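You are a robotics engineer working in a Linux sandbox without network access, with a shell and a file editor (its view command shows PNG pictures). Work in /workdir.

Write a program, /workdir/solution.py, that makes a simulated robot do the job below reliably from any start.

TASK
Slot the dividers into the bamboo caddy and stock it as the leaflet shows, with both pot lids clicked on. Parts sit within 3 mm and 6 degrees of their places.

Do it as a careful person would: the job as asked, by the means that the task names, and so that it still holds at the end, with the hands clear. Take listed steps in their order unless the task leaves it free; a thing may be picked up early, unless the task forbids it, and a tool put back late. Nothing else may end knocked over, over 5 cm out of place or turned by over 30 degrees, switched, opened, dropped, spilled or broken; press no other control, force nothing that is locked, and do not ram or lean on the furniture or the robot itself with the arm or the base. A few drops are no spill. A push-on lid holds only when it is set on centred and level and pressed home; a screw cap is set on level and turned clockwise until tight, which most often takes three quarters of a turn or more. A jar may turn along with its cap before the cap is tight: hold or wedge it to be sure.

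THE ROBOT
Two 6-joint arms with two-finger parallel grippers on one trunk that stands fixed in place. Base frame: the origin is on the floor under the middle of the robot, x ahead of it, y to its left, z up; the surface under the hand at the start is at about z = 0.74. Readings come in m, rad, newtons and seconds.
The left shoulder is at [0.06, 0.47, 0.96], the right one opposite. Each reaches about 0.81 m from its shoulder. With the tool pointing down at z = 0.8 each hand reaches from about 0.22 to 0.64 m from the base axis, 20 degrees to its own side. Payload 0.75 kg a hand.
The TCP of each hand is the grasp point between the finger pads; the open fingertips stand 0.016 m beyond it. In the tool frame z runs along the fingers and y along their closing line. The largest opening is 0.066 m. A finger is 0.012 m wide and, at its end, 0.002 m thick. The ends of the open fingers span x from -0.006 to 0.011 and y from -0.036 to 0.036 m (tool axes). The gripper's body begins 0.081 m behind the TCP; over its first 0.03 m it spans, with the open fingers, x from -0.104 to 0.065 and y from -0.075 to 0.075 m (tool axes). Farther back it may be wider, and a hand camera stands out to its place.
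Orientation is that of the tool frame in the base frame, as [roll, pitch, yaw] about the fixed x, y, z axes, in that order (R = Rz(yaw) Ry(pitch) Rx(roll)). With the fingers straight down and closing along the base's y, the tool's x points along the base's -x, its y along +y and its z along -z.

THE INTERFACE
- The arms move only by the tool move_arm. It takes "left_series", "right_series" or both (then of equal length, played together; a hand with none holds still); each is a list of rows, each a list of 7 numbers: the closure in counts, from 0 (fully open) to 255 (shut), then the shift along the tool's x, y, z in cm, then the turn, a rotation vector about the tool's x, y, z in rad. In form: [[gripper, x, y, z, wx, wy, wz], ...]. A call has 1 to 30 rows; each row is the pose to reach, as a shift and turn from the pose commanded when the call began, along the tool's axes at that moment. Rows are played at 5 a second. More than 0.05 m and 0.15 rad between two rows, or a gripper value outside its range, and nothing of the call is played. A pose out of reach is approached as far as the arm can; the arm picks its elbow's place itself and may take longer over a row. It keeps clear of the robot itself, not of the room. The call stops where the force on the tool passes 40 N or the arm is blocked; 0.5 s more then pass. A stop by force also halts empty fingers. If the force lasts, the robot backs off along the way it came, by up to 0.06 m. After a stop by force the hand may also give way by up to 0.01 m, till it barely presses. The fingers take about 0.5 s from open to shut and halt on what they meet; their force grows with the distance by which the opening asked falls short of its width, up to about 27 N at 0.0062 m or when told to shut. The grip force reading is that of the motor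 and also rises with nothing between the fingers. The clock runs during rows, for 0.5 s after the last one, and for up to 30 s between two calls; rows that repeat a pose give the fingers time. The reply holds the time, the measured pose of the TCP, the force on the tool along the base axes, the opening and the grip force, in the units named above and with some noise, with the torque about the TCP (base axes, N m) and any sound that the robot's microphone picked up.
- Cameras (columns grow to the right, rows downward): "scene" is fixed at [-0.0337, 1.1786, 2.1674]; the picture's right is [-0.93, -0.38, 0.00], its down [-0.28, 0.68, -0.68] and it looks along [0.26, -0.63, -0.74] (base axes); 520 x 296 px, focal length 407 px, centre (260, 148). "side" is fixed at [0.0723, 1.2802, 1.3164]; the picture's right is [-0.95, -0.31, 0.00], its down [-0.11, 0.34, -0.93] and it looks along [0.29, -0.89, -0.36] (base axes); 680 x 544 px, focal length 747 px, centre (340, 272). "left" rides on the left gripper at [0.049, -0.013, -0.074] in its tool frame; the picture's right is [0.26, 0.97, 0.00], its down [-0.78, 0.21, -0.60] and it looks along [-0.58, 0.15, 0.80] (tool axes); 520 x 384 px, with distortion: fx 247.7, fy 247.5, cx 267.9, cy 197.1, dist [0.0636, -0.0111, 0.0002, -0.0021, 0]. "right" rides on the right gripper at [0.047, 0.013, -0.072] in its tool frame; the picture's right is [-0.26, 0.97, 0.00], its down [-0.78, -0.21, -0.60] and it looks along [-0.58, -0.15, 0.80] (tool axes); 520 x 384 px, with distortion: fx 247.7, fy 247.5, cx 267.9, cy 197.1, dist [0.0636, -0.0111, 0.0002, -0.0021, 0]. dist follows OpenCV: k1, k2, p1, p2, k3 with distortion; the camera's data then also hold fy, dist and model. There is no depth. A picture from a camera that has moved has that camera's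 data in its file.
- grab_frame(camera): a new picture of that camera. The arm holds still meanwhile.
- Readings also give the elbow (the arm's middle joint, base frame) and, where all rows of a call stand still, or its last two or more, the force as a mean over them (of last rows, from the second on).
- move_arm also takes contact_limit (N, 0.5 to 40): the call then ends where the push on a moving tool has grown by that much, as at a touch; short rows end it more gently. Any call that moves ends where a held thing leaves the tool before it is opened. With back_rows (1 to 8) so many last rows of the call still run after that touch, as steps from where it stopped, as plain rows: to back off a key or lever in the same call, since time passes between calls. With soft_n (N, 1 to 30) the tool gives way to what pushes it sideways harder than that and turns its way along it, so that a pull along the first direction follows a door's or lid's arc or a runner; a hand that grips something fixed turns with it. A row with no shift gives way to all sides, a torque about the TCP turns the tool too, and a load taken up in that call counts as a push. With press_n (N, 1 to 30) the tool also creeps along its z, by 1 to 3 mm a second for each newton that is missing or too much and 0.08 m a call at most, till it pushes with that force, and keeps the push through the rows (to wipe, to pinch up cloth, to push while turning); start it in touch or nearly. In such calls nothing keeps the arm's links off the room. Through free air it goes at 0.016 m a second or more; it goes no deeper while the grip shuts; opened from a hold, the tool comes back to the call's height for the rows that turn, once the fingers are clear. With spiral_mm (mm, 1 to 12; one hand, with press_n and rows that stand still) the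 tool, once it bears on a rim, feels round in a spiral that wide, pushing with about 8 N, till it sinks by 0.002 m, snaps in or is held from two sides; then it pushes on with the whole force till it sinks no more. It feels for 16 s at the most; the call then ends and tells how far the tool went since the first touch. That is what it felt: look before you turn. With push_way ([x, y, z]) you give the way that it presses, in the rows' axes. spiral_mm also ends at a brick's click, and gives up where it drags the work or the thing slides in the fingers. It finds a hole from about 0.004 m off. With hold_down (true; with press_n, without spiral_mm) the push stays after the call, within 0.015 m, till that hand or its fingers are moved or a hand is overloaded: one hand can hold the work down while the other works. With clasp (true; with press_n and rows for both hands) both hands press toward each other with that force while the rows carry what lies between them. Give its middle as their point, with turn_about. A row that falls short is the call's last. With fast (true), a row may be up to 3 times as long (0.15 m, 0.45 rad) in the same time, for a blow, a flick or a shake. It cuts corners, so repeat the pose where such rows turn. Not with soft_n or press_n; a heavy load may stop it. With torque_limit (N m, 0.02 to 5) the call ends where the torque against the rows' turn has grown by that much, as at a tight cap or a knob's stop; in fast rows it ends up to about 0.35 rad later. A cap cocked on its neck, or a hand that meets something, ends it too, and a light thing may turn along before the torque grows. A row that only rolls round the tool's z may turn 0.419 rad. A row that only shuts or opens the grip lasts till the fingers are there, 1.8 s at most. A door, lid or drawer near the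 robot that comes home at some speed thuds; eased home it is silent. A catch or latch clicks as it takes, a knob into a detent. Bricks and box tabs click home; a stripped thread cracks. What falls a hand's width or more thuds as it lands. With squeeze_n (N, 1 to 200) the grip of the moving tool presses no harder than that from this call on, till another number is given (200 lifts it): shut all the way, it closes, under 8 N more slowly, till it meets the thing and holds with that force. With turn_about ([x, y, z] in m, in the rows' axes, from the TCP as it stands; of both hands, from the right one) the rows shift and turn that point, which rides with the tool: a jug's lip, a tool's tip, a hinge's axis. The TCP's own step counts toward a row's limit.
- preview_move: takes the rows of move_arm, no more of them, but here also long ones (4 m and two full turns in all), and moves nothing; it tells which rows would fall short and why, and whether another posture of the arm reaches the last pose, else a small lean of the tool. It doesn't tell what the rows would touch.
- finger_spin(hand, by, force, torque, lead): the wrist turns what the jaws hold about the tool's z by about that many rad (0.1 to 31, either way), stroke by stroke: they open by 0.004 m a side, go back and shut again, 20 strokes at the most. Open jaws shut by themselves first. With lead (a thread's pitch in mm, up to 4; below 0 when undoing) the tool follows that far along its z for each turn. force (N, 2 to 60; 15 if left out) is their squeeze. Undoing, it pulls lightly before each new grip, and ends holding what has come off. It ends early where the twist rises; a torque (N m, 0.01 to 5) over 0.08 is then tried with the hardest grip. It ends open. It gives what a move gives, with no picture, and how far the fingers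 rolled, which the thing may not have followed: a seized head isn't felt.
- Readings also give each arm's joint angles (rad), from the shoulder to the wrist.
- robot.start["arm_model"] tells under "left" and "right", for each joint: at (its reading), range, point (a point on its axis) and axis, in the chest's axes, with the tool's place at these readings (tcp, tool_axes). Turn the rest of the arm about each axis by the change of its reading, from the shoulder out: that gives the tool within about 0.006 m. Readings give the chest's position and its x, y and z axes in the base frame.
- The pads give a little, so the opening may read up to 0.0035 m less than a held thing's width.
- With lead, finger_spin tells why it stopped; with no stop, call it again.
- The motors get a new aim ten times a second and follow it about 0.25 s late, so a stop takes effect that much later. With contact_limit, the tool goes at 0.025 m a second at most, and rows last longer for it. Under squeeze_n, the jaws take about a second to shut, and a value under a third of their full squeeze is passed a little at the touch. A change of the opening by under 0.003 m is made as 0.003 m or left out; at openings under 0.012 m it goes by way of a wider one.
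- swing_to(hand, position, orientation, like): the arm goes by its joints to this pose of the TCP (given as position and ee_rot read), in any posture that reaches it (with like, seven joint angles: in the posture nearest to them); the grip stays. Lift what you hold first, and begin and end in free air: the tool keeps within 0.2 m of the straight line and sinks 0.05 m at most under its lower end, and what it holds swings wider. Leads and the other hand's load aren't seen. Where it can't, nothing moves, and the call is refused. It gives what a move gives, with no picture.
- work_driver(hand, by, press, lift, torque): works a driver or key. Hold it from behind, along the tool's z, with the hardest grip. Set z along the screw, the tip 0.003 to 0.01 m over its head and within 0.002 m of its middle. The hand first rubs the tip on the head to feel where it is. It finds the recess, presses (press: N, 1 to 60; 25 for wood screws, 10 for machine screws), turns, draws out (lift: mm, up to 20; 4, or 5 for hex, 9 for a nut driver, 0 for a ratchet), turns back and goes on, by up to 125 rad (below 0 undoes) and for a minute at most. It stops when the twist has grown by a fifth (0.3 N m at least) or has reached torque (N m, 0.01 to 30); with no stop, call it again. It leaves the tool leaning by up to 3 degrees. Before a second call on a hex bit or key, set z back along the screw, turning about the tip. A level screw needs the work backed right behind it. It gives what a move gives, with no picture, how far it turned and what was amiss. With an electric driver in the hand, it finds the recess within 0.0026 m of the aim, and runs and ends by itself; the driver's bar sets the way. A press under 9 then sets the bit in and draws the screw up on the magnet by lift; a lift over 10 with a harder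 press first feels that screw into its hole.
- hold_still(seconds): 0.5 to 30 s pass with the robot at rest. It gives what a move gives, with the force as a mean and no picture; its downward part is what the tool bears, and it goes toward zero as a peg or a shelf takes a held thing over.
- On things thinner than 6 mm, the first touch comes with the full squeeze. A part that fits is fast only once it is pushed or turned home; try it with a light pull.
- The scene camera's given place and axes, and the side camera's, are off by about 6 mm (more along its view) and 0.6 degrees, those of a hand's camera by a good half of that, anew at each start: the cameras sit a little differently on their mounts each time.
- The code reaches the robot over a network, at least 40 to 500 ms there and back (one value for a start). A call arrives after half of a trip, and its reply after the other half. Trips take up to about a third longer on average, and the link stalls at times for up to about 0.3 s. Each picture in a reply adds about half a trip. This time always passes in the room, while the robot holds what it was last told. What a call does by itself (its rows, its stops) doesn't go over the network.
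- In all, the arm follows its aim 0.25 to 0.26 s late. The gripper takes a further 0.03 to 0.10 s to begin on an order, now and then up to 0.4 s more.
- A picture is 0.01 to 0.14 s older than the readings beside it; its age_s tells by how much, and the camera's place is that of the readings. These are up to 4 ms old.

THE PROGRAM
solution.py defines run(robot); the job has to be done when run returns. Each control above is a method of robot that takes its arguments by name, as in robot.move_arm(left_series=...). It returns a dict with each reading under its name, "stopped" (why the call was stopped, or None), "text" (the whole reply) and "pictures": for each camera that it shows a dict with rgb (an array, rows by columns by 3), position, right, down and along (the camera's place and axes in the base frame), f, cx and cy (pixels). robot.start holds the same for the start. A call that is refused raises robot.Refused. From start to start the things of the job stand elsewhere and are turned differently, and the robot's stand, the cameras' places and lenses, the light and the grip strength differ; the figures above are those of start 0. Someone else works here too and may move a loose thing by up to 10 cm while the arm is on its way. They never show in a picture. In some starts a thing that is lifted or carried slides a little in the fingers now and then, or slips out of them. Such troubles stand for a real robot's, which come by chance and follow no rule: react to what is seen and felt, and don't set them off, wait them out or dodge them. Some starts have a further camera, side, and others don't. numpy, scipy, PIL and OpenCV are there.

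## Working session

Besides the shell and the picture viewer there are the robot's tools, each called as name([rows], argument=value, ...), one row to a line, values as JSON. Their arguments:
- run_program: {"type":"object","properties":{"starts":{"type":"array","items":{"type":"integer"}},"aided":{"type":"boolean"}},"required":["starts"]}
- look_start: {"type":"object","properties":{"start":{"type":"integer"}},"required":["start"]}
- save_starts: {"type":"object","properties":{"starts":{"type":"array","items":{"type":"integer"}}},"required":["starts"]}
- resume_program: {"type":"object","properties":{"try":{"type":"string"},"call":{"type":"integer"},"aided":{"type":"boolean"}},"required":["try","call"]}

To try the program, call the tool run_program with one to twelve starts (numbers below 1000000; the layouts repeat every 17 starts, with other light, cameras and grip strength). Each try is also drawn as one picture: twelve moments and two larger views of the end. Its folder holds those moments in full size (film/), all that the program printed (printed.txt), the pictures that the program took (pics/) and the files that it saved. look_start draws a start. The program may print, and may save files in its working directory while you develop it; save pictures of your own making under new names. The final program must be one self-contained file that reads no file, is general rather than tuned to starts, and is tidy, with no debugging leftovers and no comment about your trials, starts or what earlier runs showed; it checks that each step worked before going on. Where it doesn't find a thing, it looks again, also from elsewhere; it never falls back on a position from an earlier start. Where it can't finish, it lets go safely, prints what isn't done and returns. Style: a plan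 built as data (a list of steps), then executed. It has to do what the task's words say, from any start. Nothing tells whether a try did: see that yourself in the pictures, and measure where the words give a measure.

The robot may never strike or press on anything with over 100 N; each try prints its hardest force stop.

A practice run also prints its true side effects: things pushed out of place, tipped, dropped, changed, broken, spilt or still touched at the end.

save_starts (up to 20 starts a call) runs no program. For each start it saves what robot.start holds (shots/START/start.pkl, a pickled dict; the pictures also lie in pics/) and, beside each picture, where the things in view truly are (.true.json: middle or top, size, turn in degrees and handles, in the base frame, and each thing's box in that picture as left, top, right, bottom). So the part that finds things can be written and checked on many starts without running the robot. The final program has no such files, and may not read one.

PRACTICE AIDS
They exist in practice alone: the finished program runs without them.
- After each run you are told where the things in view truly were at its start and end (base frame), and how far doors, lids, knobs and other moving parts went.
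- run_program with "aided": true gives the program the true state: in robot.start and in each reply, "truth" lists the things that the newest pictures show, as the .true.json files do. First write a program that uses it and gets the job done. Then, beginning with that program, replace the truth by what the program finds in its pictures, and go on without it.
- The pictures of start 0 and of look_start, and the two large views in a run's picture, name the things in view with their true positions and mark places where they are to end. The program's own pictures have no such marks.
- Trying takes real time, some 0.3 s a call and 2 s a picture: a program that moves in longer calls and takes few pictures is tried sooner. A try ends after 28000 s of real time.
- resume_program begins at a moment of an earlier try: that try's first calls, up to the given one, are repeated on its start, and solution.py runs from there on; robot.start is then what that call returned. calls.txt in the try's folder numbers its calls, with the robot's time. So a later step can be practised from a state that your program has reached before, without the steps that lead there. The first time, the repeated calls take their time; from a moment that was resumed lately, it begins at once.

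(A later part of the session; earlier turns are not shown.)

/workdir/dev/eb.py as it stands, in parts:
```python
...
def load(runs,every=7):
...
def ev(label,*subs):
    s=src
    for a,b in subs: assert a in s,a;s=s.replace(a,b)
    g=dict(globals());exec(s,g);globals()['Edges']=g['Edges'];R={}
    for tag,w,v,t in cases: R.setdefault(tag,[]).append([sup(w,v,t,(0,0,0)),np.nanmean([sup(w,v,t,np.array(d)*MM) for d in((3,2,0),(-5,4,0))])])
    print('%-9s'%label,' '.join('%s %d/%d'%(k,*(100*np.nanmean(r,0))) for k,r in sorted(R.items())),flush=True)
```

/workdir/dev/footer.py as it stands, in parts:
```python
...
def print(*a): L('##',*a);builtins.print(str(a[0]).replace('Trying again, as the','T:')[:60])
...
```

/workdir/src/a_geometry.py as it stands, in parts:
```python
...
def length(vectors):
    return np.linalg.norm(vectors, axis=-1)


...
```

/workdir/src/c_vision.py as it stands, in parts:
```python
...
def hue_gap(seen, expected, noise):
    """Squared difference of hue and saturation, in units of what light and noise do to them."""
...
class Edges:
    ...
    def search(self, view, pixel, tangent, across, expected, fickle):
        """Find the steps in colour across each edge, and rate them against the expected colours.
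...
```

```bash
cd /workdir && cat src/h_job.py
```

```text
TRIES, TROUBLES = 14, 6
TCP = np.eye(4)
HOVER = 4 * MM
# Standard deviations in the tool's axes: of a fresh hold, of its creeping, and of a slip.
IN_HAND = np.array([1.2 * MM, 0.2 * MM, 1.2 * MM, 0.3 * DEG, 2 * DEG, 0.15 * DEG])
CREEPING = np.array([1 * MM, 0.05 * MM, 1 * MM, 0.1 * DEG, 3 * DEG, 0.05 * DEG])
SLIPPING = np.array([5 * MM, 0.1 * MM, 5 * MM, 0.2 * DEG, 10 * DEG, 0.1 * DEG])
NUDGED = spread(1, 0, 0, 0.5)
SHOVED = spread(6, 0, 0, 4)
LET_GO = spread(1.5, 0.3, 0.1, 1.5)
IN_GROOVE = np.array([0.5 * MM, 0.3 * MM, 0.2 * MM, 0.3 * DEG, 0.1 * DEG, 0.1 * DEG])
SEARCH = np.array([(0, 0), (0, 0), (0.7, 1), (-0.7, -1), (1, -1.5), (-1, 1.5)]) * MM


class Robot:
    """Both arms: how they get about, look and search."""

    def __init__(self, robot):
        self.world = World(make_things())
        self.named = {thing.name: thing for thing in self.world.things}
        self.arms = {side: Arm(robot, side, self.world) for side in SIDES}
        self.caddy, self.out, self.swings = self.named["caddy"], set(SIDES), itertools.count(50, 73)
        for thing in self.world.things:
            if thing.kind == "divider":
                self.world.loosen(thing, IN_REST)

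    def held(self, arm):
        return next((thing for thing in self.world.things if thing.carrier == arm.side), None)

    def stock(self):
        return [thing for thing in self.world.things if thing.carrier is self.caddy and thing.kind != "divider"]

    def travel(self, arm, joints):
        points, thing = hand_points(arm.opening), self.held(arm)
        if thing:
            points = np.concatenate([points, place(self.world.local(thing), thing.shape.skin(8 * MM))])
        self.out.add(arm.side)
        arm.follow(route(self.world, arm.side, joints, points), 0.02 if thing else 0.04)
        if not arm.anchored:
            arm.anchor()

    def park(self, side):
        if side in self.out:
            self.travel(self.arms[side], backward(side, frame((0.27, 0.5 * SIDES[side], 1.05)) @ tool_turn(0, 0)))
            self.out.remove(side)

    def rise(self, arm, height):
        arm.reach(along(Z, height) @ self.world.tool(arm.side), TCP, learn=False)

    def look(self, arm, *watched):
        """Take a picture and measure what it shows, the stock and the watched things even if they have jumped.

        Gives the share of edges found, for each thing in view.
        """
        world, view = self.world, arm.picture()
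        edge_on = [thing for thing in world.things if thing.kind == "divider" and thing.carrier == arm.side]
        support = world.measure(view, [thing for thing in world.found() if thing.kind != "leaflet" and thing not in edge_on])
        for thing in support:
            if thing.carrier in SIDES and thing in watched:
                jumps = [(size * SLIPPING, inverse(world.local(thing))) for size in (1, 2.5)]
            else:
                jumps = [(SHOVED,)] if thing in watched or thing in self.stock() and support[thing] < SEEN else []
            for jump in jumps:
                if support[thing] < WELL_SEEN:
                    support[thing] = world.refit(view, thing, support[thing], *jump)
        return support

    def face(self, side, spots, distance, swing, pitch, lowest=0.0):
        """Aim a camera at some spots, swung aside from the way the arm reaches to them. Gives the arm, if it can."""
        arm, spots = self.arms[side], np.atleast_2d(spots)
        away = spots.mean(0) - shoulder_of(side)
        joints = viewpoint(self.world, arm, spots, distance, np.arctan2(away[Y], away[X]) + swing, pitch, lowest)
        if joints is None or self.held(arm):
            return None
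        self.travel(arm, joints)
        if arm.counts:
            arm.set_fingers(FULL_OPENING)
        return arm

    def pictures(self, side, shots, lowest):
        """Pictures for a list of (spots, distance, swing, pitch)."""
        self.park(OTHER[side])
        return [arm.picture() for shot in shots if (arm := self.face(side, *shot, lowest))]

    def idle(self):
        return [side for side in SIDES if not self.held(self.arms[side])]

    def sweep(self):
        """Pictures of the table from well above everything, from other sides each time."""
        views, swing = [], next(self.swings) * DEG
        for side in self.idle():
            spots = [np.array([x, y * SIDES[side], 0.76]) for y in (0.42, 0.12) for x in (0.32, 0.58)]
            views += self.pictures(side, [(spot, 0.38, turn, 25 * DEG) for turn, order in ((swing, 1), (-swing, -1))
                                          for spot in spots[::order]], 0.92)
        return views

    def survey(self):
        """Calibrate both arms and find everything."""
        world, views = self.world, []
        for arm in self.arms.values():
            arm.aim = backward(arm.side, along(Z, 0.03) @ forward(arm.side, arm.joints))
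            arm.anchor()
        for _ in range(3):
            views += self.sweep()
            for side in SIDES:
                world.find_fingers([view for view in views if view.side == side])
            if not world.knows(self.caddy):
                views += self.find_caddy(views)
            missing = [thing for thing in world.things if thing.base is None and world.knows(self.caddy)]
            for thing in sorted(missing, key=lambda thing: thing.kind in ("rest", "lid")):
                identify(world, thing, views)
            if len(world.found()) == len(world.things):
                break
        if not world.knows(self.caddy):
            raise Trouble("the caddy isn't found")
        world.mark_table()

    def find_caddy(self, views):
        """Find the leaflet and the caddy, and calibrate on the caddy from nearby. Gives the new pictures."""
        world, close = self.world, []
        for thing in (self.caddy, self.named["leaflet"]):
            guess(world, thing, views)
        if world.knows(self.caddy):
            middle = world.pose(self.caddy)[:3, 3] + (0, 0, 0.02)
            for side in list(SIDES)[::-1]:
                close += self.pictures(side, [(middle, 0.22, swing * DEG, 30 * DEG) for swing in (-120, -45, 45, 120)], 0.87)
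            if not calibrate(world, self.caddy, views + close):
                self.caddy.base = None
            elif plate_ahead(world, self.caddy, views + close) < 0:
                world.turn(self.caddy, np.pi)
            guess(world, self.named["leaflet"], views + close)
        return close

    def circle(self, pose, distance):
        """Pictures of a place from four sides, other ones each time."""
        spot = np.append(pose[:2, 3], TABLE_Z + 0.03)
        side = min(self.idle(), key=lambda side: length(spot - shoulder_of(side)))
        swings = sorted(wrap(next(self.swings) * DEG) for _ in range(4))
        return self.pictures(side, [(spot, distance, swing, 25 * DEG) for swing in swings], 0.89)

    def search(self, thing, base=None, seat=None):
        """Look for a thing: at its seat if it was last near that, round where it was last, then all over the table."""
        world, views = self.world, []
        if thing.last is not None:
            if base and length((world.place_on(base, seat) - thing.last)[:2, 3]) < 0.04:
                views += self.circle(thing.last, 0.2)
                if confirm(world, thing, views, world.place_on(base, seat), SEATED, base):
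                    return
            for _ in range(2):
                views += self.circle(thing.last, 0.33)
                if identify(world, thing, views, thing.last[:3, 3], 0.18):
                    return
        if not identify(world, thing, views + self.sweep()):
            raise Trouble(f"the {thing.name} isn't found")

    def expect(self, thing, support):
        """Make sure that a picture showed a thing; else it counts as lost, or the rest that it stands in does."""
        if support.get(thing, 0) < GLIMPSED:
            self.world.lose(thing.carrier if getattr(thing.carrier, "kind", None) == "rest" else thing)
            raise Trouble(f"the {thing.name} isn't where it was")

    def pick(self, arm, thing, grasp):
        world, grip, width = self.world, GRIPS[thing.kind], width_across(thing, grasp)

        def over(height):
            return along(Z, height) @ world.pose(thing) @ grasp

        self.park(OTHER[arm.side])
        self.travel(arm, world.joints_for(arm.side, over(0.07)))
        arm.set_fingers(width + PICK_PLAY + 6 * MM)
        watched = thing.carrier if getattr(thing.carrier, "kind", None) == "rest" else thing
        world.loosen(watched, NUDGED)
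        self.expect(thing, self.look(arm, watched))
        arm.set_fingers(width + PICK_PLAY)
        arm.reach(over(0.026), TCP)
        world.loosen(watched, NUDGED)
        self.expect(thing, self.look(arm, watched))
        arm.reach(over(0.016), TCP)
        arm.trim(over(0.012), TCP, spread(1.5, 4, 1.5, 1.5), HOVER)
        for height in (0.006, 0):
            arm.reach(over(height), TCP)
        arm.set_fingers(0, grip.squeeze)
        if not max(grip.width - 4.5, grip.width / 2) * MM < arm.opening < width + 2.5 * MM:
            arm.set_fingers(width + PICK_PLAY)
            world.loosen(watched, SHOVED)
            raise Trouble(f"the fingers missed the {thing.name}")
        hold = inverse(world.pose(thing)) @ world.tool(arm.side)
        world.put(thing, world.tool(arm.side) @ inverse(squared_up(thing, hold, arm.opening)), IN_HAND, arm.side, hold)

    def recover(self):
        """After trouble: see what the hands still hold, and lift them clear."""
        for arm in self.arms.values():
            thing = self.held(arm)
            if thing and arm.opening < GRIPS[thing.kind].width * MM / 2:
                self.world.lose(thing)
            if self.world.tool(arm.side)[Z, 3] < 0.88:
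                self.rise(arm, 0.05)
            if not arm.anchored:
                arm.anchor()


class Placing:
    """Putting down a held thing at a seat on a base, or on the table, while the other hand's camera watches."""

    def __init__(self, robot, thing, base, seat):
        self.robot, self.world, self.thing, self.base, self.seat = robot, robot.world, thing, base, seat
        self.arm = self.watcher = robot.arms[thing.carrier]
        self.snug, self.snaps = bool(base) and thing.kind in ("divider", "lid"), self.arm.snaps
        self.closing = self.snug and thing.kind == "lid"
        self.entry, self.drop = 0 if base is None else base.shape.height - seat[Z, 3], 0
        half = thing.shape.high[X]
        self.limits = {"divider": np.array([1.5 * MM, 0.6 * MM, 3.5 * MM, 1.2 * DEG, 2 * MM / half, 0.6 * MM / half]),
                       "lid": spread(0.5, 3.5, 1.2, 10)}.get(thing.kind, spread(1.2, 3.5, 1.5, 1.5))

    def goal(self, height=0.0):
        return along(Z, height) @ self.world.place_on(self.base, self.seat)

    def hold(self):
        return self.world.local(self.thing)

    def miss(self):
        return step_of(inverse(self.goal()) @ self.world.pose(self.thing))

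    def lower(self, height, learn=False):
        return self.arm.reach(self.goal(height), self.hold(), self.limits, 3 * MM, learn)

    def foot_heights(self):
        """How high the corners of the thing's foot are above its seat."""
        corners = self.thing.shape.corners
        return place(nudge(self.miss()), corners[corners[:, Z] < 0.1 * MM])[:, Z]

    def inside(self):
        """Whether the thing's foot is past the rim of its seat."""
        miss = self.miss()
        return (self.foot_heights().max() < self.entry - (1 if self.thing.kind == "lid" else 4) * MM
                and length(miss[:2]) < 0.01 and abs(miss[5]) < 15 * DEG)

    def caged(self):
        """Whether the thing is so far in its compartment that it can only drop into place."""
        return self.base is not None and not self.snug and self.inside()

    def watch(self, *arms):
        """Measure the thing and its base anew, as either may have given way."""
        below = [thing for thing in dict.fromkeys((self.robot.caddy, self.base)) if self.base]
        self.world.loosen(self.thing, CREEPING, inverse(self.hold()))
        for thing in below:
            self.world.loosen(thing, NUDGED)
        supports = [self.robot.look(arm, *below[-1:], self.thing) for arm in dict.fromkeys(arms)]
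        return {thing: max(support.get(thing, 0) for support in supports) for thing in below + [self.thing]}

    def approach(self):
        """Bring the thing over its seat, unless it is in there already, and the other hand's camera beside it."""
        shape = self.thing.shape
        if not self.inside():
            self.robot.rise(self.arm, 0.02)
            self.robot.park(OTHER[self.arm.side])
            self.robot.travel(self.arm, self.world.joints_for(self.arm.side, self.goal(self.entry + 0.022) @ inverse(self.hold())))
        corners = shape.middle + 0.45 * (shape.high - shape.low) * np.column_stack(combinations(*[(-1, 1)] * 3))
        spots = place(self.goal(self.entry / 2 if self.inside() else self.entry + HOVER), corners)
        self.watcher = self.robot.face(OTHER[self.arm.side], spots, 0.19, 0, 45 * DEG) or self.arm
        support = self.watch(self.arm, self.watcher)
        if self.base:
            self.robot.expect(self.base if self.base.kind == "rest" else self.robot.caddy, support)
        (cost,), (self.drop,) = release_cost(self.world, self.thing, self.goal()[None])
        if not np.isfinite(cost):
            if not self.caged():
                raise Trouble(f"the {self.thing.name} has slid too far in the fingers")
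            self.drop = max(self.miss()[Z] - HOVER, 0)

    def enter(self):
        """Get the thing's foot past the rim, trying a little to the side where it catches."""
        for aside in SEARCH:
            self.lower(self.entry + HOVER + 3 * MM, learn=True)
            for _ in range(3):
                crossing = self.goal(self.entry - MM) @ frame((*aside, 0))
                self.arm.trim(crossing, self.hold(), self.limits, HOVER + MM)
                before = self.miss()
                if self.snug:
                    self.watch(self.watcher)
                if length((self.miss() - before) / self.limits) < 0.9:
                    break
            self.arm.dip(self.foot_heights().max() - self.entry + 4 * MM, self.hold())
            if self.thing.kind != "lid":
                self.lower(self.entry - 9 * MM)
            self.watch(self.watcher)
            if self.snapped() or self.inside():
                return
            self.lower(self.entry + 0.012)
            self.watch(self.arm, self.watcher)
        raise Trouble(f"the {self.thing.name} doesn't go in")

    def slide_home(self):
        """Lower a divider down its grooves, with a light push if it stays high."""
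        for height in (18 * MM, 9 * MM):
            if height < self.miss()[Z] - 3 * MM:
                self.lower(height)
                self.watch(self.watcher)
        for force in (0, 12, 12, 16):
            self.lower(-1.5 * MM)
            if force:
                self.arm.press(self.hold(), force)
            self.watch(self.watcher)
            if self.miss()[Z] < 2.5 * MM:
                return
            if force:
                self.lower(self.miss()[Z] + 6 * MM)
        raise Trouble(f"the {self.thing.name} sticks on its way down")

    def centre(self):
        """Bring a loose thing just over the middle of its compartment, unless it meets something on the way."""
        hold = self.hold()
        self.lower(self.drop + HOVER)
        for tries in range(4):
            self.arm.trim(self.goal(self.drop + HOVER), self.hold(), spread(0.6, 2.5, 1.5, 1.5))
            self.watch(self.watcher)
            slid = length(step_of(inverse(hold) @ self.hold()) / SLIPPING) > 1
            if slid or length(self.miss()[:2]) < (1 + 0.2 * tries) * MM:
                return

    def set_down(self):
        """Lower a thing till it stands on the table."""
        for _ in range(3):
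            self.lower(HOVER + 2 * MM)
            self.arm.dip(max(self.foot_heights().min() + MM, 0), self.hold())
            self.watch(self.watcher)
            if self.foot_heights().min() < HOVER:
                return
        raise Trouble(f"the {self.thing.name} sticks on its way down")

    def snapped(self):
        return self.arm.snaps > self.snaps

    def click_on(self):
        """Press a lid home; where it doesn't snap, let it settle level between the fingers and press again."""
        for force in (28, 32, 34):
            if not self.snapped():
                self.arm.press(self.hold(), force)
            if self.snapped():
                return
            self.arm.set_fingers(self.arm.opening + RELEASE_PLAY)
            self.arm.set_fingers(0, KNOB.squeeze)
            self.watch(self.watcher)
            if self.foot_heights().max() < MM:
                return
            if not self.inside():
                break
        raise Trouble(f"the {self.thing.name} doesn't click on")

    def let_go(self):
        """Open the fingers, lift them and see that the thing stays. A lid that is on is one thing with its pot."""
        world, thing, base, grooved = self.world, self.thing, self.base, self.thing.kind == "divider"
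        pose = self.goal() @ nudge(self.miss() * (1, 1, 0, 0, 0, 1) * (not grooved))
        self.arm.set_fingers(release_opening(world, thing, max(GRIPS[thing.kind].width * MM, self.arm.opening)))
        if self.closing:
            world.things.remove(thing)
            thing, base, pose = base, base.carrier, pose @ inverse(self.seat)
            thing.kind, thing.shape = "closed pot", closed_pot(thing.colour)
        world.put(thing, pose, IN_GROOVE if grooved else LET_GO, base)
        self.robot.rise(self.arm, 0.025)
        if base:
            world.loosen(base, NUDGED)
        supports = [self.robot.look(arm, thing).get(thing, 0) for arm in dict.fromkeys((self.arm, self.watcher))]
        if max(supports) < SEEN:
            world.lose(thing)
            raise Trouble(f"the {thing.name} isn't where it was put")

    def run(self):
        self.approach()
        try:
            if self.base and not self.inside():
                self.enter()
            (self.click_on if self.closing else self.slide_home if self.snug else self.centre if self.base else self.set_down)()
        except Trouble:
            if not (self.snapped() if self.closing else self.caged()):
                raise
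        self.let_go()


class Job:
    """Carries out steps of the plan, each till the pictures show it done."""

    def __init__(self, robot):
        self.robot, self.world, self.parts = robot, robot.world, {}

    def part_for(self, step):
        """The thing that a step is about; of several alike, the nearest."""
        if step not in self.parts:
            target = self.world.place_on(self.robot.named[step.base], step.seat)
            spare = [thing for thing in self.world.things
                     if thing.name.startswith(step.part) and thing not in self.parts.values()]
            self.parts[step] = min(spare, key=lambda thing: length((self.world.pose(thing) - target)[:3, 3])
                                   if self.world.knows(thing) else np.inf)
        return self.parts[step]

    def done(self, step, within):
        thing, base = self.parts.get(step), self.robot.named[step.base]
        if step.part == "lid":
            return base.kind == "closed pot"
        if thing is None or thing.carrier is not base:
            return False
        pose = inverse(step.seat) @ self.world.local(thing)
        turned = 0 if thing.kind in ROUND else abs(wrap(yaw_of(pose), YAW_PERIOD[thing.kind] * DEG))
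        return length(pose[:3, 3]) < within * MM and max(lean_of(pose), turned) < 2 * within * DEG

    def locate(self, thing):
        """Search for a thing that is lost, or for what it stands in."""
        if thing.base is None:
            step = next((step for step, part in self.parts.items() if part is thing), None)
            self.robot.search(thing, *(self.robot.named[step.base], step.seat) if step else ())
        elif not self.world.knows(thing):
            self.locate(thing.carrier)

    def advance(self, step, troubles):
        """Bring a step's part to its place, or a stage nearer to it."""
        world, base = self.world, self.robot.named[step.base]
        for needed in (self.robot.caddy, base):
            self.locate(needed)
        thing, target = self.part_for(step), world.place_on(base, step.seat)
        if not world.knows(thing):
            return self.locate(thing)
        if thing.carrier in SIDES:
            costs, _ = release_cost(world, thing, target @ about(Z, turns_of(thing)))
            again = troubles % 3 != 2 and np.isfinite(costs.min())
            carrier, seat = (base, step.seat @ about(Z, turns_of(thing)[costs.argmin()])) if again else plan_release(world, thing)
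        else:
            way = plan_transfer(world, thing, target, 0)
            carrier, seat = way.stopover or (base, step.seat)
            seat = seat @ about(Z, way.turn)
            self.robot.pick(self.robot.arms[way.side], thing, way.grasp)
        Placing(self.robot, thing, carrier, seat).run()

    def carry_out(self, step):
        """Work at a step till it is done; after some tries, a part that stands loosely in its place will do for now."""
        troubles = 0
        for tries in itertools.count():
            if self.done(step, step.within if tries < 3 else LOOSELY):
                return
            if tries == TRIES or troubles == TROUBLES:
                raise Trouble(f"the {step.part} could not be put in its place")
            try:
                self.advance(step, troubles)
            except Trouble as trouble:
                print(f"Trying again, as {trouble}.")
                troubles += 1
                self.robot.recover()

    def inspect(self):
        """Measure the stocked caddy anew, from several sides. Tells whether every step still holds."""
        world, caddy, stock = self.world, self.robot.caddy, self.robot.stock()
        for thing in [caddy] + stock:
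            world.loosen(thing, NUDGED)
        spots, supports = place(world.pose(caddy), np.array([(x, 0, 0.06) for x in (-0.08, 0, 0.08)])), []
        for side in SIDES:
            self.robot.park(OTHER[side])
            for swing in (-100, 0, 100):
                if arm := self.robot.face(side, spots, 0.18, swing * DEG, 25 * DEG):
                    supports.append(self.robot.look(arm, caddy))
        for thing in stock:
            if max(support.get(thing, 0) for support in supports) < SEEN:
                world.lose(thing)
        return all(self.done(step, step.within) for step in PLAN)

    def leave(self):
        """Put down whatever is still held, and take the hands clear."""
        for side, arm in self.robot.arms.items():
            try:
                if thing := self.robot.held(arm):
                    Placing(self.robot, thing, *plan_release(self.world, thing)).run()
                self.robot.park(side)
            except Trouble as trouble:
                print(f"The {side} hand stays where it is, as {trouble}.")
                arm.set_fingers(FULL_OPENING)


def run(robot):
    job = Job(Robot(robot))
    try:
        job.robot.survey()
        for _ in range(3):
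            for step in PLAN:
                job.carry_out(step)
            if job.inspect():
                break
    except Trouble as trouble:
        print(f"Stopping, as {trouble}.")
    job.leave()
    undone = [f"{step.part} on the {step.base}" for step in dict.fromkeys(PLAN) if not job.done(step, TOLERANCE)]
    print("Not done: " + ", ".join(undone) if undone else "The caddy is stocked and both lids are clicked on.")
```

```bash
cd /workdir && cat dev/footer.py dev/drops.py dev/fl.py dev/fl2.py dev/eb.py dev/eb2.py dev/ov.py dev/crop.py dev/p5.py; ls runs | head -100; df -h . | tail -1
```

```text
# ======== dev footer
import pickle,time,traceback,sys,os,builtins
np.set_printoptions(precision=1,suppress=True,linewidth=200,formatter={'float':lambda x:'%.1f'%x})
_log=open('log.txt','w');_S={'n':0,'calls':0,'truth':None,'t':0,'goal':None};_M=[]
def L(*a): builtins.print(*a,file=_log,flush=True)
def print(*a): L('##',*a);builtins.print(str(a[0]).replace('Trying again, as the','T:')[:60])
class _R:
    def __init__(s,r): s.r=r;s.start=r.start;s.Refused=r.Refused
    def __getattr__(s,n):
        def f(**k):
            r=getattr(s.r,n)(**k);_S['calls']+=1;_S['t']=r.get('time',_S['t'])
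            if n!='grab_frame': _S['last']=r
            else:
                _S['truth']=K=r.get('truth')
                for x in (K['things'] if isinstance(K,dict) else K or []): _S.setdefault('all',{})[x['name']]=x
            x=[l for l in r['text'].split('\n') if not any(l.startswith(p) for p in('time','left_','right_','chest','left ','right ','stops so far'))]
            if x and n!='grab_frame': L('   text:',*x)
            return r
        return f
def _f(T): s=step_of(T);return np.r_[s[:3]/MM,s[3:]/DEG]
def _wrap(c,n,after=None,before=None):
    o=getattr(c,n)
    def f(s,*a,**k):
        b=before(s,*a,**k) if before else None
        r=o(s,*a,**k)
        if after: after(s,r,b,*a,**k)
        return r
    setattr(c,n,f)
def _snap(w): return w.state.copy(),w.cov.copy(),[(t.base,t.carrier.name if isinstance(t.carrier,Thing) else t.carrier) for t in w.things],dict(w.joints),dict(w.pictured),[t.name for t in w.things]
_AL={'caddy':'bamboo caddy','shampoo':'mini shampoo','conditioner':'mini conditioner','shower gel':'mini shower gel','lotion':'mini lotion','pad pot':'cotton pad pot','lid':'pot lid','long rest':'slotted rest','short rest':'slotted rest'}
def _true(w,t):
    K=_S['truth'];K=K['things'] if isinstance(K,dict) else K or []
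    n=t.name.rstrip(' 123');c=[k for k in K if k['name']==_AL.get(n,n)];m=place(w.pose(t),t.shape.middle[None])[0]
    if c: k=min(c,key=lambda k:length(k['centre']-m));return k,(m-k['centre'])/MM
def _short(n): return n.replace('divider','d').replace(' ','')
def _saveview(v,b,w):
    _S['n']+=1;os.makedirs('ov',exist_ok=True);d=dict(v.__dict__);d['rgb']=v.rgb.astype(np.float16);d['hand']=_open(v);d['blinds']=[b.base for b in v.blinds]+[w.openings[OTHER[v.side]]]
    pickle.dump((d,b,_snap(w)),open('ov/%03d.pkl'%_S['n'],'wb'))
def _open(v): return 2*np.abs(v.hand.shape.solids[0].corners[0,1])
def _look(j,r,b,arm,*a,**k):
    v=_S['view'];w=j.world;f=_S.get('focus');_saveview(v,b,w);o=[]
    if f and w.knows(f):
        if _S['goal']:
            base,seat=_S['goal'];o+=['| rel',_f(inverse(w.place_on(base,seat))@w.pose(f))]
        if f.carrier in SIDES: o+=['hand',_f(inverse(w.local(f))@f.base)[[0,1,2,4]]*-1]
        x=_true(w,f)
        if x: o+=['| err',x[1],'tilt',x[0]['tilt'],'z',np.array(x[0]['foot_top_z'])/MM-740]
    L('  look',_S['n'],arm.side[0],' '.join('%s=%d'%(_short(t.name),100*x) for t,x in r.items() if t is f or x<.45),*o)
_wrap(Arm,'picture',lambda a,r,b:_S.update(view=r))
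_wrap(Robot,'look',_look,lambda j,*a,**k:_snap(j.world))
def _F(a): return np.array(_S['last'][a.side+'_contact_force']).round().astype(int)
_wrap(Arm,'reach',lambda a,r,b,pose,*x,**k:L('    reach z=%.1f'%((pose[2,3]-TABLE_Z)/MM),np.r_[r[:3]/MM,r[3:]/DEG],'F',_F(a)))
_wrap(Arm,'trim',lambda a,r,b,*x,**k:L('    trim',_S['calls']-b),lambda *a,**k:_S['calls'])
_wrap(Arm,'dip',lambda a,r,b,d,*x,**k:L('    dip %.1f went %.1f'%(d/MM,(b-forward(a.side,a.joints)[2,3])/MM),_F(a)),lambda a,*x,**k:forward(a.side,a.joints)[2,3])
_wrap(Arm,'press',lambda a,r,b,*x,**k:L('    press',len(_M)-b[1],*['%s %s'%((forward(a.side,m[1])[:3,3]-b[0])/MM,m[3]) for m in _M[b[1]:][-3:]]),lambda a,*x,**k:(forward(a.side,a.joints)[:3,3],len(_M)))
_wrap(Arm,'follow',lambda a,r,b,path,pace,learn=True:_M.append((a.side,b,path[-1],a.joints.copy(),a.aim.copy(),a.way.copy(),learn,len(path),pace)),lambda a,*x,**k:a.joints.copy())
_wrap(Arm,'play',lambda a,r,b,*x,**k:_M.append((a.side,a.joints.copy(),a.aim.copy(),_S['last'][a.side+'_contact_force'],_S['last'][a.side+'_moment'])))
_wrap(Arm,'set_fingers',lambda a,r,b,o,*x:o or L('    fingers -> %.1f'%(a.opening/MM),_S['last'][a.side+'_finger_force']))
def _pick0(j,arm,t,g): _S['focus']=t;_S['goal']=None;L('PICK',t.name,arm.side,'tilt %d'%(lean_of(g@about(X,np.pi))/DEG+.5),'^' if g[2,0]>.01 else 'v',g[:3,3]/MM,'call',_S['calls'],'t',_S['t'])
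_wrap(Robot,'pick',None,_pick0)
def _place0(p): t,b,s=p.thing,p.base,p.seat;_S['focus']=t;_S['goal']=b,s;L('PLACE',t.name,b and b.name,s[:3,3]/MM,'call',_S['calls'])
_wrap(Placing,'run',None,_place0)
_wrap(Placing,'let_go',None,lambda p:L('  LETGO drop %d'%(p.drop/MM)))
_wrap(Robot,'search',lambda j,r,b,t,*a:L('  found',j.world.pose(t)[:3,3]/MM,'call',_S['calls']),lambda j,t,*a:L('SEARCH',t.name,'call',_S['calls']))
_wrap(Robot,'survey',lambda j,r,b:L('SURVEY missing',[t.name for t in j.world.things if not j.world.knows(t)],'call',_S['calls']))
_wrap(World,'refit',lambda w,r,b,v,t,s,*a:r>s and L('    refit',_short(t.name),'%d->%d'%(100*s,100*r),_f(inverse(b)@w.local(t))),lambda w,v,t,*a:w.local(t))
_wrap(Robot,'__init__',lambda j,r,b,x:pickle.dump({s:a.mount for s,a in j.arms.items()},open('mounts.pkl','wb')))
def _rep(j,r,b):
    w=j.world;L('INSPECT',r,'call',_S['calls']);A=_S.get('all',{});c=A.get('bamboo caddy');W=[]
    if c and w.knows(j.robot.caddy):
        y=c['yaw']*DEG+np.clip(wrap(yaw_of(w.pose(j.robot.caddy))-c['yaw']*DEG),-.5*DEG,.5*DEG);C=inverse(on_table(*c['centre'][:2],y))
    for st in dict.fromkeys(PLAN):
        t=j.parts.get(st)
        if t and w.knows(t) and t.kind not in('divider','lid'):
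            k=c and A.get(_AL.get(t.name,t.name));e=(place(C,np.array([k['centre']]))[0]/MM-st.place[:3])[:2] if k else np.zeros(2)
            f=_f(inverse(st.seat)@w.local(t));L('   ',t.name,f,'true',e);W.append('%.1f/%.1f'%(length(f[:2]),length(e)))
    builtins.print(r,*W)
_wrap(Job,'inspect',_rep,lambda j:_S.update(focus=None))
_run=run
def run(robot):
    t0=time.time()
    try: _run(_R(robot))
    except Exception: L(traceback.format_exc()[-900:]);builtins.print(traceback.format_exc()[-200:])
    pickle.dump(_M,open('moves.pkl','wb'))
    builtins.print('calls',_S['calls'],'clock',_S['t'],'cpu',round(time.process_time()),'wall',round(time.time()-t0))

# ======== data collection: drop things on purpose and picture them
def _run(robot):
    job=Job(Robot(robot));R=job.robot;w=job.world;R.survey();rng=np.random.default_rng(int(abs(w.pose(R.caddy)[0,3])*1e6));os.makedirs('fall',exist_ok=True)
    names=['long divider','short divider 1','short divider 3','shampoo','shower gel','shower cap box','bath cube box','swab pot','pad pot','lid 1','lid 2']
    for n in names:
        t=R.named[n]
        try:
            ways=picks(w,t,w.pose(t));side=min(ways,key=lambda s:ways[s][0].min());c=ways[side][0];g=grasps(t)[0][np.unravel_index(c.argmin(),c.shape)];arm=R.arms[side]
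            R.pick(arm,t,g);R.rise(arm,.02)
            goal=w.tool(side).copy();goal[:2,3]=w.pose(R.caddy)[:2,3]*.6+.4*goal[:2,3];goal[2,3]=.83+t.shape.height
            pts=np.concatenate([hand_points(arm.opening),place(w.local(t),t.shape.skin(8*MM))])
            path=densified(side,[arm.joints,*route(w,side,w.joints_for(side,goal),pts)],.02,.06);k=int(rng.integers(2,min(10,len(path)-1)))
            aims=[j-arm.lag(j,np.sign(j-i)) for i,j in zip([arm.joints,*path],path)][:k+3]
            rows=step_of(inverse(forward(side,arm.aim))@forward(side,np.array(aims)))*np.repeat([100,1],3)
            r=arm.call('move_arm',**{side+'_series':[[255 if i<k else 60,*x] for i,x in enumerate(rows.tolist())]});arm.read(r);arm.aim=aims[-1];arm.counts=60
            w.lose(t);R.rise(arm,.04);arm.set_fingers(FULL_OPENING)
            V=R.circle(t.last,.33);K=_S['truth'];K=K['things'] if isinstance(K,dict) else K;nm=n.rstrip(' 123')
            known=[place(w.pose(o),o.shape.middle[None])[0] for o in w.found()]
            c=[x for x in K if x['name']==_AL.get(nm,nm) and min(length(np.array(known)-x['centre']))>.015]
            c=min(c,key=lambda x:length(np.array(x['centre'])-t.last[:3,3])) if c else None
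            if c:
                spot=np.array(c['centre']);s=min(SIDES,key=lambda s:length(spot-shoulder_of(s)))
                V+=R.pictures(s,[(spot,.22,x,40*DEG) for x in sorted(wrap(next(R.swings)*DEG) for _ in range(4))],.89)
            D=[]
            for v in V: d=dict(v.__dict__);d['rgb']=v.rgb.astype(np.float16);d['hand']=_open(v);d['blinds']=[b.base for b in v.blinds]+[w.openings[OTHER[v.side]]];D.append(d)
            pickle.dump((n,D,_snap(w),t.last,c,K),open('fall/%s.pkl'%_short(n),'wb'))
            builtins.print(_short(n),'h%d'%((t.last[2,3]-.74)/MM),c and 'tilt %d z%s d%d'%(c['tilt'],(np.array(c['foot_top_z'])/MM-740).round().astype(int),length(c['centre'][:2]-t.last[:2,3])/MM))
        except Trouble as e: builtins.print(n,str(e)[:50]);R.recover()
from ov import *
def mkview(d):
    v=View.__new__(View);v.__dict__.update(d);v.rgb=v.rgb.astype(np.float32)
    v.hand=Thing("fingers","fingers","hand",fingers(round(d['hand']/MM,1)),base=np.eye(4),carrier=v.side)
    B=d['blinds'];v.blinds=[Thing('robot','robot','hand',sh,base=x) for sh,x in zip((PLATFORM,HAND_BODY,fingers(round(B[3]/MM))),B)];return v
def fall(key):
    s,n=key.split(':');name,D,snap,last,c,K=pickle.load(open(f'/workdir/runs/022_start{s}/fall/{n}.pkl','rb'))
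    w=World(make_things());T=restore(w,snap);t=T[name];t.last=last;return w,T,t,[mkview(d) for d in D],c
KEYS=[f.split('start')[1].replace('/fall/',':')[:-4] for f in sorted(glob.glob('/workdir/runs/022_start*/fall/*.pkl'))]
if __name__=='__main__':
    ims=[]
    for k in sys.argv[1:]:
        w,T,t,V,c=fall(k);v=V[-2];p=v.project(place(inverse(w.camera(v)),np.array([c['centre']])))[0].astype(int)
        im=np.pad(np.clip(v.rgb[...,::-1]*130,0,255).astype(np.uint8),((200,200),(200,200),(0,0)))[p[1]+110:p[1]+290,p[0]+90:p[0]+310];ims.append(cv2.resize(im,None,fx=1.7,fy=1.7,interpolation=cv2.INTER_CUBIC))
    mont(ims,'/workdir/pics/a.png',4,sys.argv[1:])
from fl import *
def err(t,p,c): return '%3d/%3d'%(lean_of(p)/DEG,c['tilt'])+' d%4.1f'%(length(place(p,t.shape.middle[None])[0]-c['centre'])/MM)
ims=[];K=sys.argv[1:] or KEYS
for k in K:
    w,T,t,V,c=fall(k);t0=time.time()
    P,S,vol=fallen_poses(w,t,V,t.last[:3,3]);P4,S4,_=fallen_poses(w,t,V[:4],t.last[:3,3])
    print('%-16s'%k,'8v',err(t,P[0],c),'s%.2f'%S[0],'| 4v',err(t,P4[0],c),'s%.2f'%S4[0],'%.0fs'%(time.time()-t0),flush=True)
    ims.append(cv2.resize(np.clip(128+128*vol[:,:,3:].max(2),0,255).astype(np.uint8)[...,None].repeat(3,2),None,fx=1.8,fy=1.8))
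mont(ims,'/workdir/pics/a.png',8,K)
from ov import *
src=open('/workdir/src/c_vision.py').read();cases=[]
def load(runs,every=7):
    for run in runs:
        N=len(glob.glob(f'/workdir/runs/{run}/ov/*.pkl'))
        for n in [*range(3,N-40,every*2),*range(N-40,N,3)]:
            w,T,v=getlook(run,n)
            for t in w.found():
                if t.kind in('leaflet','rest'): continue
                e=Edges(v,t,w.scene(v),w.camera(v)[Z,:3],np.eye(6)*1e-8)
                if e.count>=30 and (t.kind in('pot','closed pot','lid') or n%3==0): cases.append(((t.colour[:2] if 'pot' in t.kind else '')+t.kind[:4]+('*' if t.carrier else ''),w,v,t))
def sup(w,v,t,d):
    P=w.scene(v);P[t]=P[t]@frame(d);e=Edges(v,t,P,w.camera(v)[Z,:3],np.eye(6)*1e-8)
    if e.count<15: return np.nan
    e.match(np.zeros(6),0);return e.support
def ev(label,*subs):
    s=src
    for a,b in subs: assert a in s,a;s=s.replace(a,b)
    g=dict(globals());exec(s,g);globals()['Edges']=g['Edges'];R={}
    for tag,w,v,t in cases: R.setdefault(tag,[]).append([sup(w,v,t,(0,0,0)),np.nanmean([sup(w,v,t,np.array(d)*MM) for d in((3,2,0),(-5,4,0))])])
    print('%-9s'%label,' '.join('%s %d/%d'%(k,*(100*np.nanmean(r,0))) for k,r in sorted(R.items())),flush=True)
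from eb import *
load(['020_start29','020_start32','020_start20']);print(len(cases))
H="hue_gap(seen[0], expected[0], 0.06) + hue_gap(seen[1], expected[1], 0.06)"
ev('now')
for x in (.16,): ev('all%g'%x,(H,H.replace('0.06',f'({x} if fickle else .06)')))
for x in (.16,.25): ev('dark%g'%x,(H,f"sum(hue_gap(s, e, np.where(length(e[..., 1:]) < 0.01, np.where(e[..., 0] < -0.3, {x}, .06), .06)) for s, e in zip(seen, expected))"))
for x in (.16,): ev('grey%g'%x,(H,f"sum(hue_gap(s, e, np.where(length(e[..., 1:]) < 0.01, {x}, .06)) for s, e in zip(seen, expected))"))
from lib import *
def restore(w,snap):
    w.state,w.cov=snap[0].copy(),snap[1].copy();T={t.name:t for t in w.things}
    if len(snap[2])<len(w.things):
        k=len(w.things)-len(snap[2]);names=snap[5] if len(snap)>5 else None
        for n in('swab pot','pad pot')[:k]: T[n].kind,T[n].shape='closed pot',closed_pot(T[n].colour)
        w.things[:]=[t for t in w.things if t.name in names] if names else w.things[:-k]
    for t,(b,c) in zip(w.things,snap[2]): t.base=b;t.carrier=T.get(c,c)
    w.joints,w.pictured=dict(snap[3]),dict(snap[4]);return T
def getlook(run,n,after=True):
    d,b,a=pickle.load(open(glob.glob(f'/workdir/runs/{run}*/ov/{n:03d}.pkl')[0],'rb'));v=View.__new__(View);v.__dict__.update(d);v.rgb=v.rgb.astype(np.float32)
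    v.hand=Thing("fingers","fingers","hand",fingers(round(d['hand']/MM,1)),base=np.eye(4),carrier=v.side)
    B=d['blinds'];v.blinds=[Thing('robot','robot','hand',sh,base=x) for sh,x in zip((PLATFORM,HAND_BODY,fingers(round(B[3]/MM))),B)]
    w=World(make_things());T=restore(w,a if after else b);return w,T,v
if __name__=='__main__':
    run=sys.argv[1];k=float(os.environ.get('K',1));ims=[];N=list(map(int,sys.argv[2:]));box=eval(os.environ.get('BOX','0,520,0,384'))
    for n in N:
        w,T,v=getlook(run,n);im=draw(w,v,None,k,130) if not os.environ.get('RAW') else cv2.resize(np.clip(v.rgb[...,::-1]*130,0,255).astype(np.uint8),None,fx=k,fy=k,interpolation=cv2.INTER_CUBIC)
        x0,x1,y0,y1=(int(b*k) for b in box);ims.append(im[y0:y1,x0:x1])
    mont(ims,'/workdir/pics/a.png',min(len(N),max(1,int(1900/ims[0].shape[1]))),N)
from ov import *
run,name=sys.argv[1:3];N=list(map(int,sys.argv[3:]));ims=[];S=int(os.environ.get('S',460))
for n in N:
    w,T,v=getlook(run,n);t=T[name];p=v.project(place(w.scene(v)[t],t.shape.corners));lo,hi=p.min(0),p.max(0);r=(hi-lo).max()*.62;c=(lo+hi)/2;k=S/(2*r)
    M=np.array([[k,0,-(c[0]-r)*k],[0,k,-(c[1]-r)*k]]);im=cv2.warpAffine(np.clip(v.rgb[...,::-1]*float(os.environ.get('G',150)),0,255).astype(np.uint8),M,(S,S),flags=cv2.INTER_CUBIC)
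    e=Edges(v,t,w.scene(v),w.camera(v)[Z,:3],np.zeros((6,6)))
    if e.count:
        e.match(np.zeros(6),0)
        for q,g in zip(e.pixel,e.weight.sum(1)): cv2.circle(im,tuple((M@[*q,1]).round().astype(int).tolist()),1,(0,255,0) if g>.34 else (0,0,255),-1)
    ims.append(im)
mont(ims,'/workdir/pics/a.png',min(len(N),4),N)
from p2 import *
for s in map(int,sys.argv[1:]):
    w,T=layout(s);o=[];t0=time.process_time()
    for st,t,tg in steps(w,T):
        if os.environ.get('KIND',t.kind)!=t.kind: continue
        try:
            way=plan_transfer(w,t,tg,0);o.append('%s %s%.1f%s'%(t.name[:3],way.side[0],way.cost,'*(%d,%d)'%tuple(100*w.place_on(*way.stopover)[:2,3]) if way.stopover else ''))
        except Trouble: o.append(t.name[:3]+' INF')
    for n in('swab pot','pad pot'):
        T[n].kind,T[n].shape='closed pot',closed_pot(T[n].colour)
    w.things[:]=[t for t in w.things if t.kind!='lid'];o.append('| re:')
    for t in w.riders(T['caddy']):
        if t.kind!='divider': o.append('%.1f'%min(x.cost for x in transfers(t,picks(w,t,w.pose(t)),puts(w,t,w.pose(t)))))
    print(s,' '.join(o),'cpu',round(time.process_time()-t0),flush=True)
008_start0
008_start10
008_start15
008_start3
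008_start4
008_start5
008_start7
009_start9
010_start9
011_start9
012_start9
013_start9
014_start9
015_start9
016_start9
017_start2
017_start9
018_start2
018_start9
019_start0
019_start1
019_start10
019_start12
019_start2
019_start3
019_start5
019_start6
019_start7
019_start8
020_start20
020_start21
020_start29
020_start32
021_start11
021_start13
021_start14
021_start16
021_start37
021_start38
022_start2
022_start5
022_start9
/dev/vda        252G  6.7G   75G   9% /
```

```bash
cd /workdir && cp -r src /tmp/src_022 && cat dev/lib.py && cd dev && cat > eb2.py <<'EOF'
from eb import *
load(['021_start13','021_start16','021_start37','020_start29']);print(len(cases))
ev('now')
A=("self.search(view, pixel, tangent, across, expected[:, keep],","self.own=(depth[1:] < np.r_[np.where(keep,0,0)][None]+DEP[None]+0.015)[:, keep,None];self.search(view, pixel, tangent, across, expected[:, keep],")
B=("        keep = (depth[0] > point","        DEP=point[:,Z];keep = (depth[0] > point")
C="        too_dark ="
for q,c in((.45,.15),(.45,.25),(.3,.1)):
    ev('len%g,%g'%(q,c),A,B,(C,f"        self.quality=np.maximum(self.quality,{q}*((peak >= before) & (peak > after) & (peak > 0.012))*np.clip(length(contrast)/{c}-.5,0,1)*np.exp(-0.12*(hue_gap(np.array(seen), expected, noise)*self.own).sum(0)))\n"+C))
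EOF
python eb2.py
```

```text
import sys,pickle,time,glob,os
sys.path.insert(0,'/workdir/dev')
for _f in sorted(glob.glob('/workdir/src/*.py')): exec(compile(open(_f).read(),_f,'exec'))
from mont import mont
np.set_printoptions(precision=2,suppress=True,linewidth=170)
ALIAS={'caddy':'bamboo caddy','shampoo':'mini shampoo','conditioner':'mini conditioner','shower gel':'mini shower gel','lotion':'mini lotion','pad pot':'cotton pad pot','lid':'pot lid','long rest':'slotted rest','short rest':'slotted rest'}
def tname(t): n=t.name.rstrip(' 123');return ALIAS.get(n,n)
def tpose(k): return frame([*k['centre'][:2],k['foot_top_z'][0]],(0,0,k['yaw']*DEG))
def nearest(K,t,pose):
    c=[k for k in K if k['name']==tname(t)]
    return min(c,key=lambda k:length(np.array(k['centre'][:2])-pose[:2,3])) if c else None
def load(s,run='008'):
    L,K=pickle.load(open(f'/workdir/runs/{run}_start{s}/log.pkl','rb'));M={l[1]:l[2] for l in L if l[0]=='mount'};V=[]
    for l in L:
        if l[0]=='pic': v=View(l[1],l[3],M[l[1]],.066,[Thing('robot','robot','hand',PLATFORM,base=on_table(0,0))]);v.tag=l[2];V.append(v)
    return V,K
def draw(w,v,things=None,k=1,gain=120):
    im=cv2.resize(np.clip(v.rgb[...,::-1]*gain,0,255).astype(np.uint8),None,fx=k,fy=k,interpolation=cv2.INTER_CUBIC)
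    hand=v.hand;back=inverse(w.camera(v))
    poses=w.scene(v)
    for t in things or w.found()+[hand]:
        e=Edges(v,t,poses,back[:3,Z],np.zeros((6,6)))
        if e.count:
            e.match(np.zeros(6),0)
            for p,g in zip(e.pixel,e.weight.sum(1)): cv2.circle(im,tuple(((p+.5)*k-.5).round().astype(int).tolist()),0 if k<3 else 1,(0,255,0) if g>.34 else (0,0,255),-1)
    return im
151
now       blclos* 76/16 blpot 86/45 blpot* 61/27 bott 89/35 bott* 74/20 box 100/0 box* 83/23 cadd 92/14 divi* 83/16 lid 94/18 lid* 80/21 whclos* 62/12 whpot 84/27 whpot* 84/20
len0.45,0.15 blclos* 82/20 blpot 86/45 blpot* 70/32 bott 89/35 bott* 78/23 box 100/1 box* 84/25 cadd 94/18 divi* 87/17 lid 94/21 lid* 85/24 whclos* 77/17 whpot 93/45 whpot* 86/29
len0.45,0.25 blclos* 82/19 blpot 86/45 blpot* 69/31 bott 89/35 bott* 78/22 box 100/0 box* 84/24 cadd 94/15 divi* 86/16 lid 94/21 lid* 84/23 whclos* 75/16 whpot 90/40 whpot* 86/27
len0.3,0.1 blclos* 79/18 blpot 86/45 blpot* 65/31 bott 89/36 bott* 77/22 box 100/1 box* 85/24 cadd 94/17 divi* 87/17 lid 94/20 lid* 83/24 whclos* 74/16 whpot 94/43 whpot* 85/27
```

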